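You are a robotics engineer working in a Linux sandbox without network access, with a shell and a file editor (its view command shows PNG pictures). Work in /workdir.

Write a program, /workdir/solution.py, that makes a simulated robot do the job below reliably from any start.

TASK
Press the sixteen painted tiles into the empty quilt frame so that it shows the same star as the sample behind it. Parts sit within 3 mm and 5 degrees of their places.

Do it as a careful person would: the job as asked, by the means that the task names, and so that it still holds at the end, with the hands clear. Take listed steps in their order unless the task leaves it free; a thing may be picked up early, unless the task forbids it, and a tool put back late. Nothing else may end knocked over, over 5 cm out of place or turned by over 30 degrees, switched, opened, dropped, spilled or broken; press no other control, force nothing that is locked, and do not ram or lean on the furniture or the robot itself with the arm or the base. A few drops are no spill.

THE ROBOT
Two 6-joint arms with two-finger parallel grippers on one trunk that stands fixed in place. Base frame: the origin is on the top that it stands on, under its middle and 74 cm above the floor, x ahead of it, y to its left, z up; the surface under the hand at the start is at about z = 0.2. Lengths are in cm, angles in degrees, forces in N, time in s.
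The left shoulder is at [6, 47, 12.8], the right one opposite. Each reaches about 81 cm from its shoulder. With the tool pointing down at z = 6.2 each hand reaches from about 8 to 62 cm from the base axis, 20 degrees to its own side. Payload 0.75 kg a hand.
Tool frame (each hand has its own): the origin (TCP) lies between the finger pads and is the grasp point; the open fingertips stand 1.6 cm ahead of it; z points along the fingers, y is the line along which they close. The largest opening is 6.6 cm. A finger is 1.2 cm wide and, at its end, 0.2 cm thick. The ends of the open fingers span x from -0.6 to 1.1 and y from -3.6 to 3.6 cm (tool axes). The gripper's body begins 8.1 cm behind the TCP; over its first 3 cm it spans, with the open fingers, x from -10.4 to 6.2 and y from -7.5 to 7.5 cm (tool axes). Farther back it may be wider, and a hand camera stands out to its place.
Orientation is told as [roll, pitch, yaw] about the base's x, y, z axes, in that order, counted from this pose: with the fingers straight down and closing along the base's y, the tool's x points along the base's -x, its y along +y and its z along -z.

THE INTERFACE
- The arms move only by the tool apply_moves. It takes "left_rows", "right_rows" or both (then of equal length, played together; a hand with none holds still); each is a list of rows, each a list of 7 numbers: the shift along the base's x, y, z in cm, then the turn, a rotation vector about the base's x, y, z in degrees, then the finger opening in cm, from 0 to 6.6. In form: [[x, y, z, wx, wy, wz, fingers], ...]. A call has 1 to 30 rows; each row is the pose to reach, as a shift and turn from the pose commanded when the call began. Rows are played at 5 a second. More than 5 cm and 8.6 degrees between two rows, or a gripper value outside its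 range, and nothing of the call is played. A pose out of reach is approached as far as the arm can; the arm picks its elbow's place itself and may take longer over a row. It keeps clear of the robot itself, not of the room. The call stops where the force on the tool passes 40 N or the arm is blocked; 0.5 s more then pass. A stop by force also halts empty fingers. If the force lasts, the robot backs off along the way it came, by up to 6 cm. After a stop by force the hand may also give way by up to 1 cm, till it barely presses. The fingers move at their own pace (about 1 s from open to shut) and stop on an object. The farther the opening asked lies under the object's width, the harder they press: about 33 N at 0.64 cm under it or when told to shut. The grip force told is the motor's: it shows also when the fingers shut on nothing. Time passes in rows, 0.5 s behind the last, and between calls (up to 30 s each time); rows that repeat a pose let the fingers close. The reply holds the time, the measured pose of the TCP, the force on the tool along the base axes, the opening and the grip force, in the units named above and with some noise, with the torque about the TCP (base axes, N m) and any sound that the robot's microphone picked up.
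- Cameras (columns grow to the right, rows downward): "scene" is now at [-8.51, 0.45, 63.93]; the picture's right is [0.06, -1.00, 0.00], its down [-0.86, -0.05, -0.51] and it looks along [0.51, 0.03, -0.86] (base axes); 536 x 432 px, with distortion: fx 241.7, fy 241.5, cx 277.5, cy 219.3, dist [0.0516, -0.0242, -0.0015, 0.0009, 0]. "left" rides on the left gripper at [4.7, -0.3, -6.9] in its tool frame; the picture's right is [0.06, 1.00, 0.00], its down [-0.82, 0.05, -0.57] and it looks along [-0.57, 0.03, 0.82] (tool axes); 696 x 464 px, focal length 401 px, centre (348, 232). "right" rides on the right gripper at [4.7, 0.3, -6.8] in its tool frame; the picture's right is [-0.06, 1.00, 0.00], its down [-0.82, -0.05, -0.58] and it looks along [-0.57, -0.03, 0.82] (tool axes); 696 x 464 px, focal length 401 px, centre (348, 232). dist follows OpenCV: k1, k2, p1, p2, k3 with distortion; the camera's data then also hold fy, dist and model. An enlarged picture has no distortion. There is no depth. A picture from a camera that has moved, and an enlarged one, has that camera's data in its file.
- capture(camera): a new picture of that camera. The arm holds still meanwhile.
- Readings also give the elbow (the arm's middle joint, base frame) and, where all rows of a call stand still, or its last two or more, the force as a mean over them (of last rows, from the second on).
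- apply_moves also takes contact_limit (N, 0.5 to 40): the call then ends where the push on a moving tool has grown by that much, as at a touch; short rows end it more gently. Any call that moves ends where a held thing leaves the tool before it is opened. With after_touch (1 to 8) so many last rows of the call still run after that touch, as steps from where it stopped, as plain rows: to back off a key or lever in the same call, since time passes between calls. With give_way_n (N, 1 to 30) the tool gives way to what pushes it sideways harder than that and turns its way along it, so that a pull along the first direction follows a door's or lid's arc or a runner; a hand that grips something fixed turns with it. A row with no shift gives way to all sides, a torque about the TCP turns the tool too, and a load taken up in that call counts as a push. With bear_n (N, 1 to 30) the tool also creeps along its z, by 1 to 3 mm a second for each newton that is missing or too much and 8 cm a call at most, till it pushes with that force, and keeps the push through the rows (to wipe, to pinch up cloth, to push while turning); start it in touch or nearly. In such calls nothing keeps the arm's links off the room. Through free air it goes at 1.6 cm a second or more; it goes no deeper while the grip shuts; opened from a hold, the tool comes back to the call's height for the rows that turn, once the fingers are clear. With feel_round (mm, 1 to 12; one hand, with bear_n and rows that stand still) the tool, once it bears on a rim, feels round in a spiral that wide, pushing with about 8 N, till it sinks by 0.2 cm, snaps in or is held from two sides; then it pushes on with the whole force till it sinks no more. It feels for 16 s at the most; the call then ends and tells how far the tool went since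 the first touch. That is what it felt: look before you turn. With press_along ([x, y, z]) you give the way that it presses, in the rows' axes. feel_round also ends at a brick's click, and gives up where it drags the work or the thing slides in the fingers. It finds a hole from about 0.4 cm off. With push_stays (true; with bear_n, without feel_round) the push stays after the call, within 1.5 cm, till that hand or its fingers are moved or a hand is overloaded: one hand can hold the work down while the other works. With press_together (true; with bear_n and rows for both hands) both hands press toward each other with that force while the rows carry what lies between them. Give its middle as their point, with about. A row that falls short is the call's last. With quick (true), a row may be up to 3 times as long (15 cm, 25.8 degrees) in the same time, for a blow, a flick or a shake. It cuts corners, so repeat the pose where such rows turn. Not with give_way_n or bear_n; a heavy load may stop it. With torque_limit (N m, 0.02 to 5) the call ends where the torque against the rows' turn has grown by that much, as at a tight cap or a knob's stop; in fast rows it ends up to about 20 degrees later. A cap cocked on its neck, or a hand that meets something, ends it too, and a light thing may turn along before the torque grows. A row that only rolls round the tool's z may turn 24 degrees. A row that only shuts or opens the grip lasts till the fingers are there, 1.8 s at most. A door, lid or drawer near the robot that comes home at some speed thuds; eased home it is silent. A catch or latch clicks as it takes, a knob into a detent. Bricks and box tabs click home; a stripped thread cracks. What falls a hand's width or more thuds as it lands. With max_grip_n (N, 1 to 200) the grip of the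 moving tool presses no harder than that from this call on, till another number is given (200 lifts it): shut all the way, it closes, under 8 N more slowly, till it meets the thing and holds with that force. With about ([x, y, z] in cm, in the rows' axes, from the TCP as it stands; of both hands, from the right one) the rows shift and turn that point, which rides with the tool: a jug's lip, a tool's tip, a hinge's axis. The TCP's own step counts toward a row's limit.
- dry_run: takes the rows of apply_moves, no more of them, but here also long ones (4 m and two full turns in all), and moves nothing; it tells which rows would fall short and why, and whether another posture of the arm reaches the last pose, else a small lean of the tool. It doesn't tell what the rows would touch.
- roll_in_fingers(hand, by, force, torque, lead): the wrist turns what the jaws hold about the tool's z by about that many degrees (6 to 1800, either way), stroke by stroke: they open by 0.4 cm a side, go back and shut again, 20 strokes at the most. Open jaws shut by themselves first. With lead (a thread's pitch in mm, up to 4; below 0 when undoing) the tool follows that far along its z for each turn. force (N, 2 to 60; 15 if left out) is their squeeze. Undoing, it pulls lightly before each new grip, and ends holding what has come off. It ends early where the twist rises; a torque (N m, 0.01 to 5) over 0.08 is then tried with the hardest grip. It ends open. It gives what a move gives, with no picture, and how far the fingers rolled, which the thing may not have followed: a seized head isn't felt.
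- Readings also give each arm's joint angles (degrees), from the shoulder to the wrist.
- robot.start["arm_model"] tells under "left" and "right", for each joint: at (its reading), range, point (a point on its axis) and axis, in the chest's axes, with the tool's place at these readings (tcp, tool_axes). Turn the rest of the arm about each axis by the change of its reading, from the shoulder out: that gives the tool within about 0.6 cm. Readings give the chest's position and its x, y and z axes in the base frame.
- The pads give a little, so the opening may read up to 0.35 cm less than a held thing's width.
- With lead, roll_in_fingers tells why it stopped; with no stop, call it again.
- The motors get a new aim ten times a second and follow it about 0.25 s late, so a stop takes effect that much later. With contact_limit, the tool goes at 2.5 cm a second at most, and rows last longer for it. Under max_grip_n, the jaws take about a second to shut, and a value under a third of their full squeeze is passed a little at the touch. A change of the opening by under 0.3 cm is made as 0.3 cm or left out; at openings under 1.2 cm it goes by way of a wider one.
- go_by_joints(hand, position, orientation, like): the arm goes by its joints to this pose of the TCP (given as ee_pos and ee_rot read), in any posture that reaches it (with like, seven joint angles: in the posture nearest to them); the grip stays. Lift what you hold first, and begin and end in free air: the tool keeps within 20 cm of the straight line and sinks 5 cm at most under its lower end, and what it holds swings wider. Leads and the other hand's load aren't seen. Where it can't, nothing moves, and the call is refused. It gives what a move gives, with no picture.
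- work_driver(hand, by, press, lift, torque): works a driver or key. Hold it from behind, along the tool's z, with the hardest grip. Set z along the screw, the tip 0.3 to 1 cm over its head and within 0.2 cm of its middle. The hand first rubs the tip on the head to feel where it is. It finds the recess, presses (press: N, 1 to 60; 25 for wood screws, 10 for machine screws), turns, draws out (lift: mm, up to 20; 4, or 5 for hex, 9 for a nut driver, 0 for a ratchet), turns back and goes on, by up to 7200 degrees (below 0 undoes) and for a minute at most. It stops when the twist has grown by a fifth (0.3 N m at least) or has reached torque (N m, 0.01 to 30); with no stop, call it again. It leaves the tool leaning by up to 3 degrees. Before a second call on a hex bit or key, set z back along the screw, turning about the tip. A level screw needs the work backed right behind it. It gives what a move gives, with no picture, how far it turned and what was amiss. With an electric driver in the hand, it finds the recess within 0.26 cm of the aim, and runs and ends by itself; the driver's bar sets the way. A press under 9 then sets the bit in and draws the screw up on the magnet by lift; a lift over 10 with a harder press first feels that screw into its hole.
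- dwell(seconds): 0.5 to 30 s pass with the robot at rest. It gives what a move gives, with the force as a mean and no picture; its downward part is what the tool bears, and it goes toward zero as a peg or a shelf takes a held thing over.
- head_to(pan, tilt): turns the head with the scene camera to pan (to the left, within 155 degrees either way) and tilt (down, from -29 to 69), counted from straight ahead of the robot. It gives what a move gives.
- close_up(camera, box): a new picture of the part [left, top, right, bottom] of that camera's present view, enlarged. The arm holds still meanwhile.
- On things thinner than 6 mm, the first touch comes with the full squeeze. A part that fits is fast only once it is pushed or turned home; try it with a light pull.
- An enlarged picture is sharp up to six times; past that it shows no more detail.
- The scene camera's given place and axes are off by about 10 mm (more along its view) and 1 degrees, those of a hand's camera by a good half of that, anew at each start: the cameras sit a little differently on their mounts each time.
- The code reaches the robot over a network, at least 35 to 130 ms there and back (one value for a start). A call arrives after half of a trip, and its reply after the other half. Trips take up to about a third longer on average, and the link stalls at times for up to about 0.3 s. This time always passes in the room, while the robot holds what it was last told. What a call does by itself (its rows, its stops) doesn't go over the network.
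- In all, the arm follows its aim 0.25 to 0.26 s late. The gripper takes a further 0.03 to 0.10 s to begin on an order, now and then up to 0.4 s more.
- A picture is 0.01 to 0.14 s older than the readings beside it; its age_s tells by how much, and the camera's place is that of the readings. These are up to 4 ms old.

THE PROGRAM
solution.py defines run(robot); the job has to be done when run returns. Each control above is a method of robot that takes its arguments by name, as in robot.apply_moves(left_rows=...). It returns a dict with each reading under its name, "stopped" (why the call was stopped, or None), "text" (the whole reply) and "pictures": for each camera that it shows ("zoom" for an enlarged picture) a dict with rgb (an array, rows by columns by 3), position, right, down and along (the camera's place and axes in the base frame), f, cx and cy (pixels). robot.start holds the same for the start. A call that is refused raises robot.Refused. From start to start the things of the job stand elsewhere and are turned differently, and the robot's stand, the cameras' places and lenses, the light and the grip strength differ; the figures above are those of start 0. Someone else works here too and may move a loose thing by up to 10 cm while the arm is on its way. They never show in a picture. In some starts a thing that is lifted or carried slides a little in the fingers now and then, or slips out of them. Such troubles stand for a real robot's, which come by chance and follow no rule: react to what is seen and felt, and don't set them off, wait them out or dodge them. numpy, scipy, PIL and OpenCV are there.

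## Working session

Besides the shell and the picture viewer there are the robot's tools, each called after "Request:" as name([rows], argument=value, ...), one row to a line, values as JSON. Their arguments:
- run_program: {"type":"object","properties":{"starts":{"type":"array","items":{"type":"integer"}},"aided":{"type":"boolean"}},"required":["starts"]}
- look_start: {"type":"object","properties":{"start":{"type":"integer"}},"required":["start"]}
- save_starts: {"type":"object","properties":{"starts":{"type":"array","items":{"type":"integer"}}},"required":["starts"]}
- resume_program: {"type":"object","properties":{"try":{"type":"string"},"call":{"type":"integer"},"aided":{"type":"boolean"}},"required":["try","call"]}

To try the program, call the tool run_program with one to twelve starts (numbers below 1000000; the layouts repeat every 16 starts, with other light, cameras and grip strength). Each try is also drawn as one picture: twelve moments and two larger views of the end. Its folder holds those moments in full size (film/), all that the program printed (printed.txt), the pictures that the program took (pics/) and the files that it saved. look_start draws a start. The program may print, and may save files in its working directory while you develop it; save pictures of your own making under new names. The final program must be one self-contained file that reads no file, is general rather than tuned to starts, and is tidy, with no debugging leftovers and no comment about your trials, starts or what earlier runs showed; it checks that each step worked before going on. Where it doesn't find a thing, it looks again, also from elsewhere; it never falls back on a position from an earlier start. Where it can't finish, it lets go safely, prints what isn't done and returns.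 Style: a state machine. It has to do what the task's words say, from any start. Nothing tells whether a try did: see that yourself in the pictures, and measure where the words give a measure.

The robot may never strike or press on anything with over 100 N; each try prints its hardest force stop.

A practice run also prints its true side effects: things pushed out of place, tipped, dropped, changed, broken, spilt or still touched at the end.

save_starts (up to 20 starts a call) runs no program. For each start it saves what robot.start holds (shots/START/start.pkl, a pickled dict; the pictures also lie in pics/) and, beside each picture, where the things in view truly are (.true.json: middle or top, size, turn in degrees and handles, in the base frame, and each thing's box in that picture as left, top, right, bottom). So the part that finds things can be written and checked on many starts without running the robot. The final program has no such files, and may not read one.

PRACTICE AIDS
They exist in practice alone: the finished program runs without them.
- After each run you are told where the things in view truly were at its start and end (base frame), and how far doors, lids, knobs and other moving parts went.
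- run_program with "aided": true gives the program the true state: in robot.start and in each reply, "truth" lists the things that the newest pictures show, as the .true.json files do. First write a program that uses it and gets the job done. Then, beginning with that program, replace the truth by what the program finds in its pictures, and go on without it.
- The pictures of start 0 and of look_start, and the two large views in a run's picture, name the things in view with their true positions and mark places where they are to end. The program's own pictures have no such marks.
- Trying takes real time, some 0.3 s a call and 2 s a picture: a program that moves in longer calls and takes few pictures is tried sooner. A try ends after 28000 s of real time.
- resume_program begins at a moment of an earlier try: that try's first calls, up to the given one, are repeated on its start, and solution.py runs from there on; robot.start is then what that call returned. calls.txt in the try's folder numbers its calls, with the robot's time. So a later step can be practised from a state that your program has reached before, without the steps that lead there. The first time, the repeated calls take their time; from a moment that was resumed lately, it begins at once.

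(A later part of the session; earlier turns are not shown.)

View /workdir/dev/resurvey_0.png

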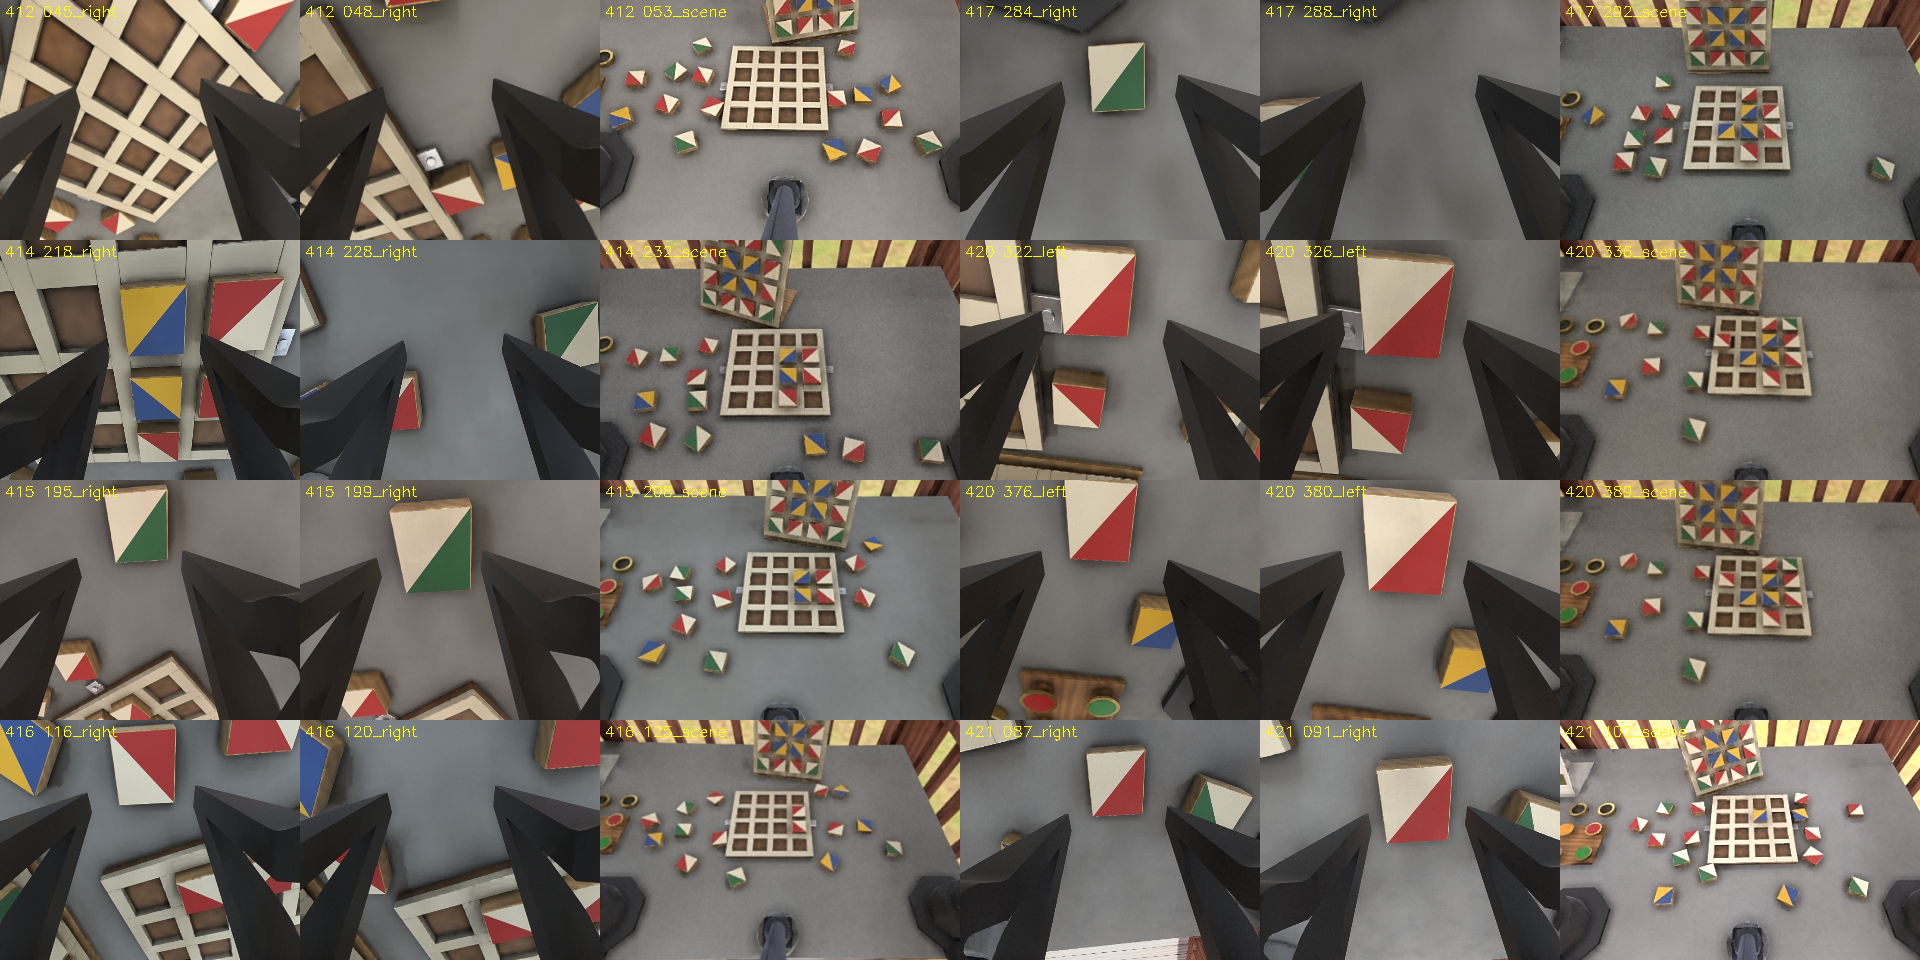

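View /workdir/dev/resurvey_1.png

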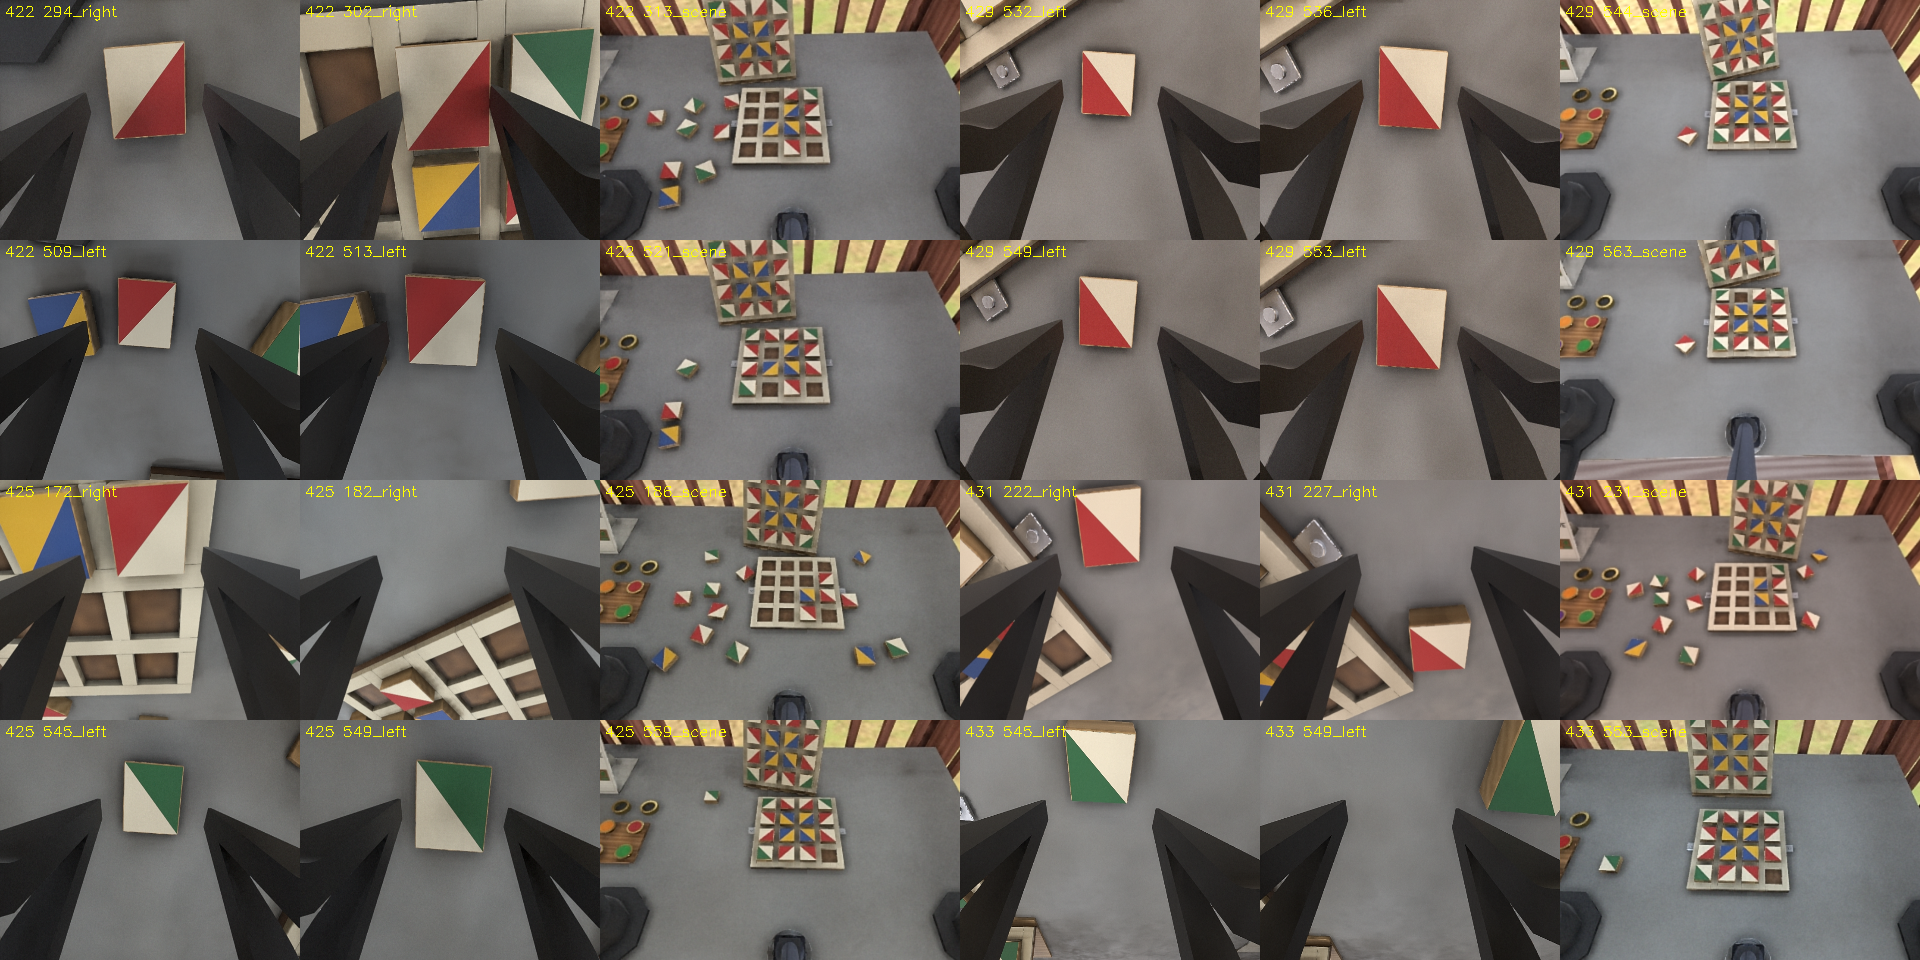

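View /workdir/dev/resurvey_2.png

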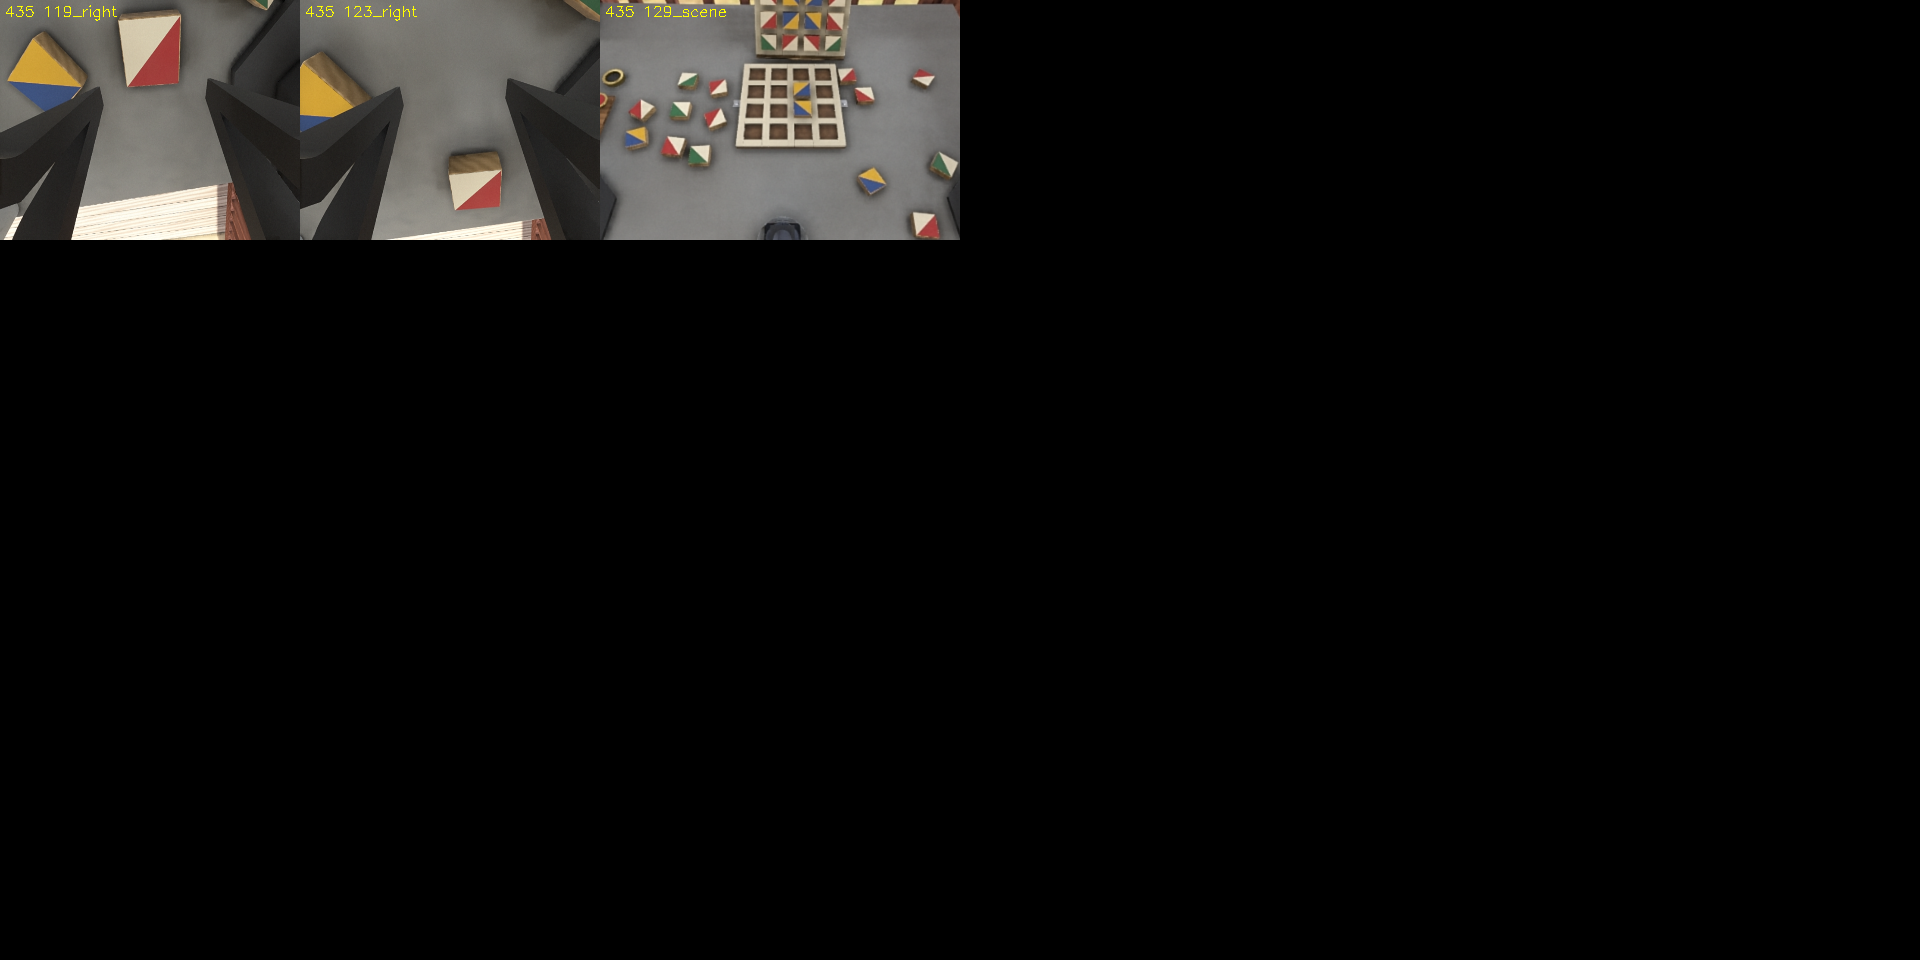

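```bash
cd /workdir && python - <<'E'
for d,n in [('032_start415',174),('032_start420',294),('032_start420',345),('032_start421',81),('032_start422',271),('032_start422',470),('033_start425',506),('033_start429',492),('033_start429',511)]:
    L=[l.split() for l in open(f'runs/{d}/calls.txt')]
    i=n-1
    j=max(k for k in range(i) if L[k][3]=='capture')
    print(d,n,[round(float(L[k][1])-float(L[k-1][1]),1) for k in range(j+1,i)])
L=[l.split() for l in open('runs/033_start424/calls.txt')]
print([(L[k][3][:3],round(float(L[k][1])-float(L[k-1][1]),1)) for k in range(70,135)])
E
cmp solution.py runs/033_start435/solution.py && echo "solution.py is the one tried"
```

```text
032_start415 174 [1.6, 1.8, 1.5, 2.2, 1.7, 5.2]
032_start420 294 [1.4, 1.5, 1.5, 2.2, 5.0, 1.6, 4.9]
032_start420 345 [1.5, 1.8, 1.4, 2.2, 1.6, 6.6, 0.9]
032_start421 81 [1.5, 1.6, 1.7, 2.2, 3.5, 1.6, 4.6]
032_start422 271 [1.8, 1.1, 2.0, 1.3, 3.3, 1.7, 6.0, 1.3]
032_start422 470 [1.4, 1.5, 1.5, 2.1, 1.6, 5.5]
033_start425 506 [1.5, 1.6, 1.5, 2.5, 1.6, 6.7, 1.2]
033_start429 492 [1.3, 1.6, 1.9, 2.3, 1.6, 6.4]
033_start429 511 [1.1, 1.5, 1.5, 2.6, 1.6, 6.6, 0.8, 2.0]
[('app', 2.2), ('cap', 0.1), ('app', 1.5), ('app', 1.8), ('app', 1.6), ('app', 2.4), ('app', 6.6), ('app', 2.3), ('cap', 0.1), ('app', 1.8), ('app', 1.1), ('app', 2.0), ('app', 2.4), ('app', 2.6), ('app', 1.4), ('app', 1.3), ('app', 1.1), ('app', 2.1), ('cap', 0.1), ('app', 1.5), ('app', 1.4), ('app', 1.8), ('app', 1.1), ('app', 1.2), ('app', 1.4), ('app', 1.7), ('app', 2.8), ('cap', 0.1), ('dry', 0.2), ('app', 1.3), ('app', 1.8), ('cap', 0.1), ('app', 1.2), ('app', 1.8), ('app', 1.5), ('app', 2.2), ('app', 6.2), ('app', 5.5), ('cap', 0.1), ('app', 1.8), ('app', 2.1), ('app', 2.4), ('app', 2.6), ('app', 1.3), ('app', 1.4), ('app', 1.0), ('app',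 2.1), ('cap', 0.1), ('app', 1.5), ('app', 1.6), ('app', 1.7), ('app', 1.4), ('app', 1.2), ('app', 1.3), ('app', 1.8), ('app', 7.3), ('app', 5.1), ('cap', 0.1), ('dry', 0.2), ('app', 1.3), ('app', 1.8), ('cap', 0.1), ('app', 1.3), ('app', 1.7), ('app', 1.5)]
solution.py is the one tried
```

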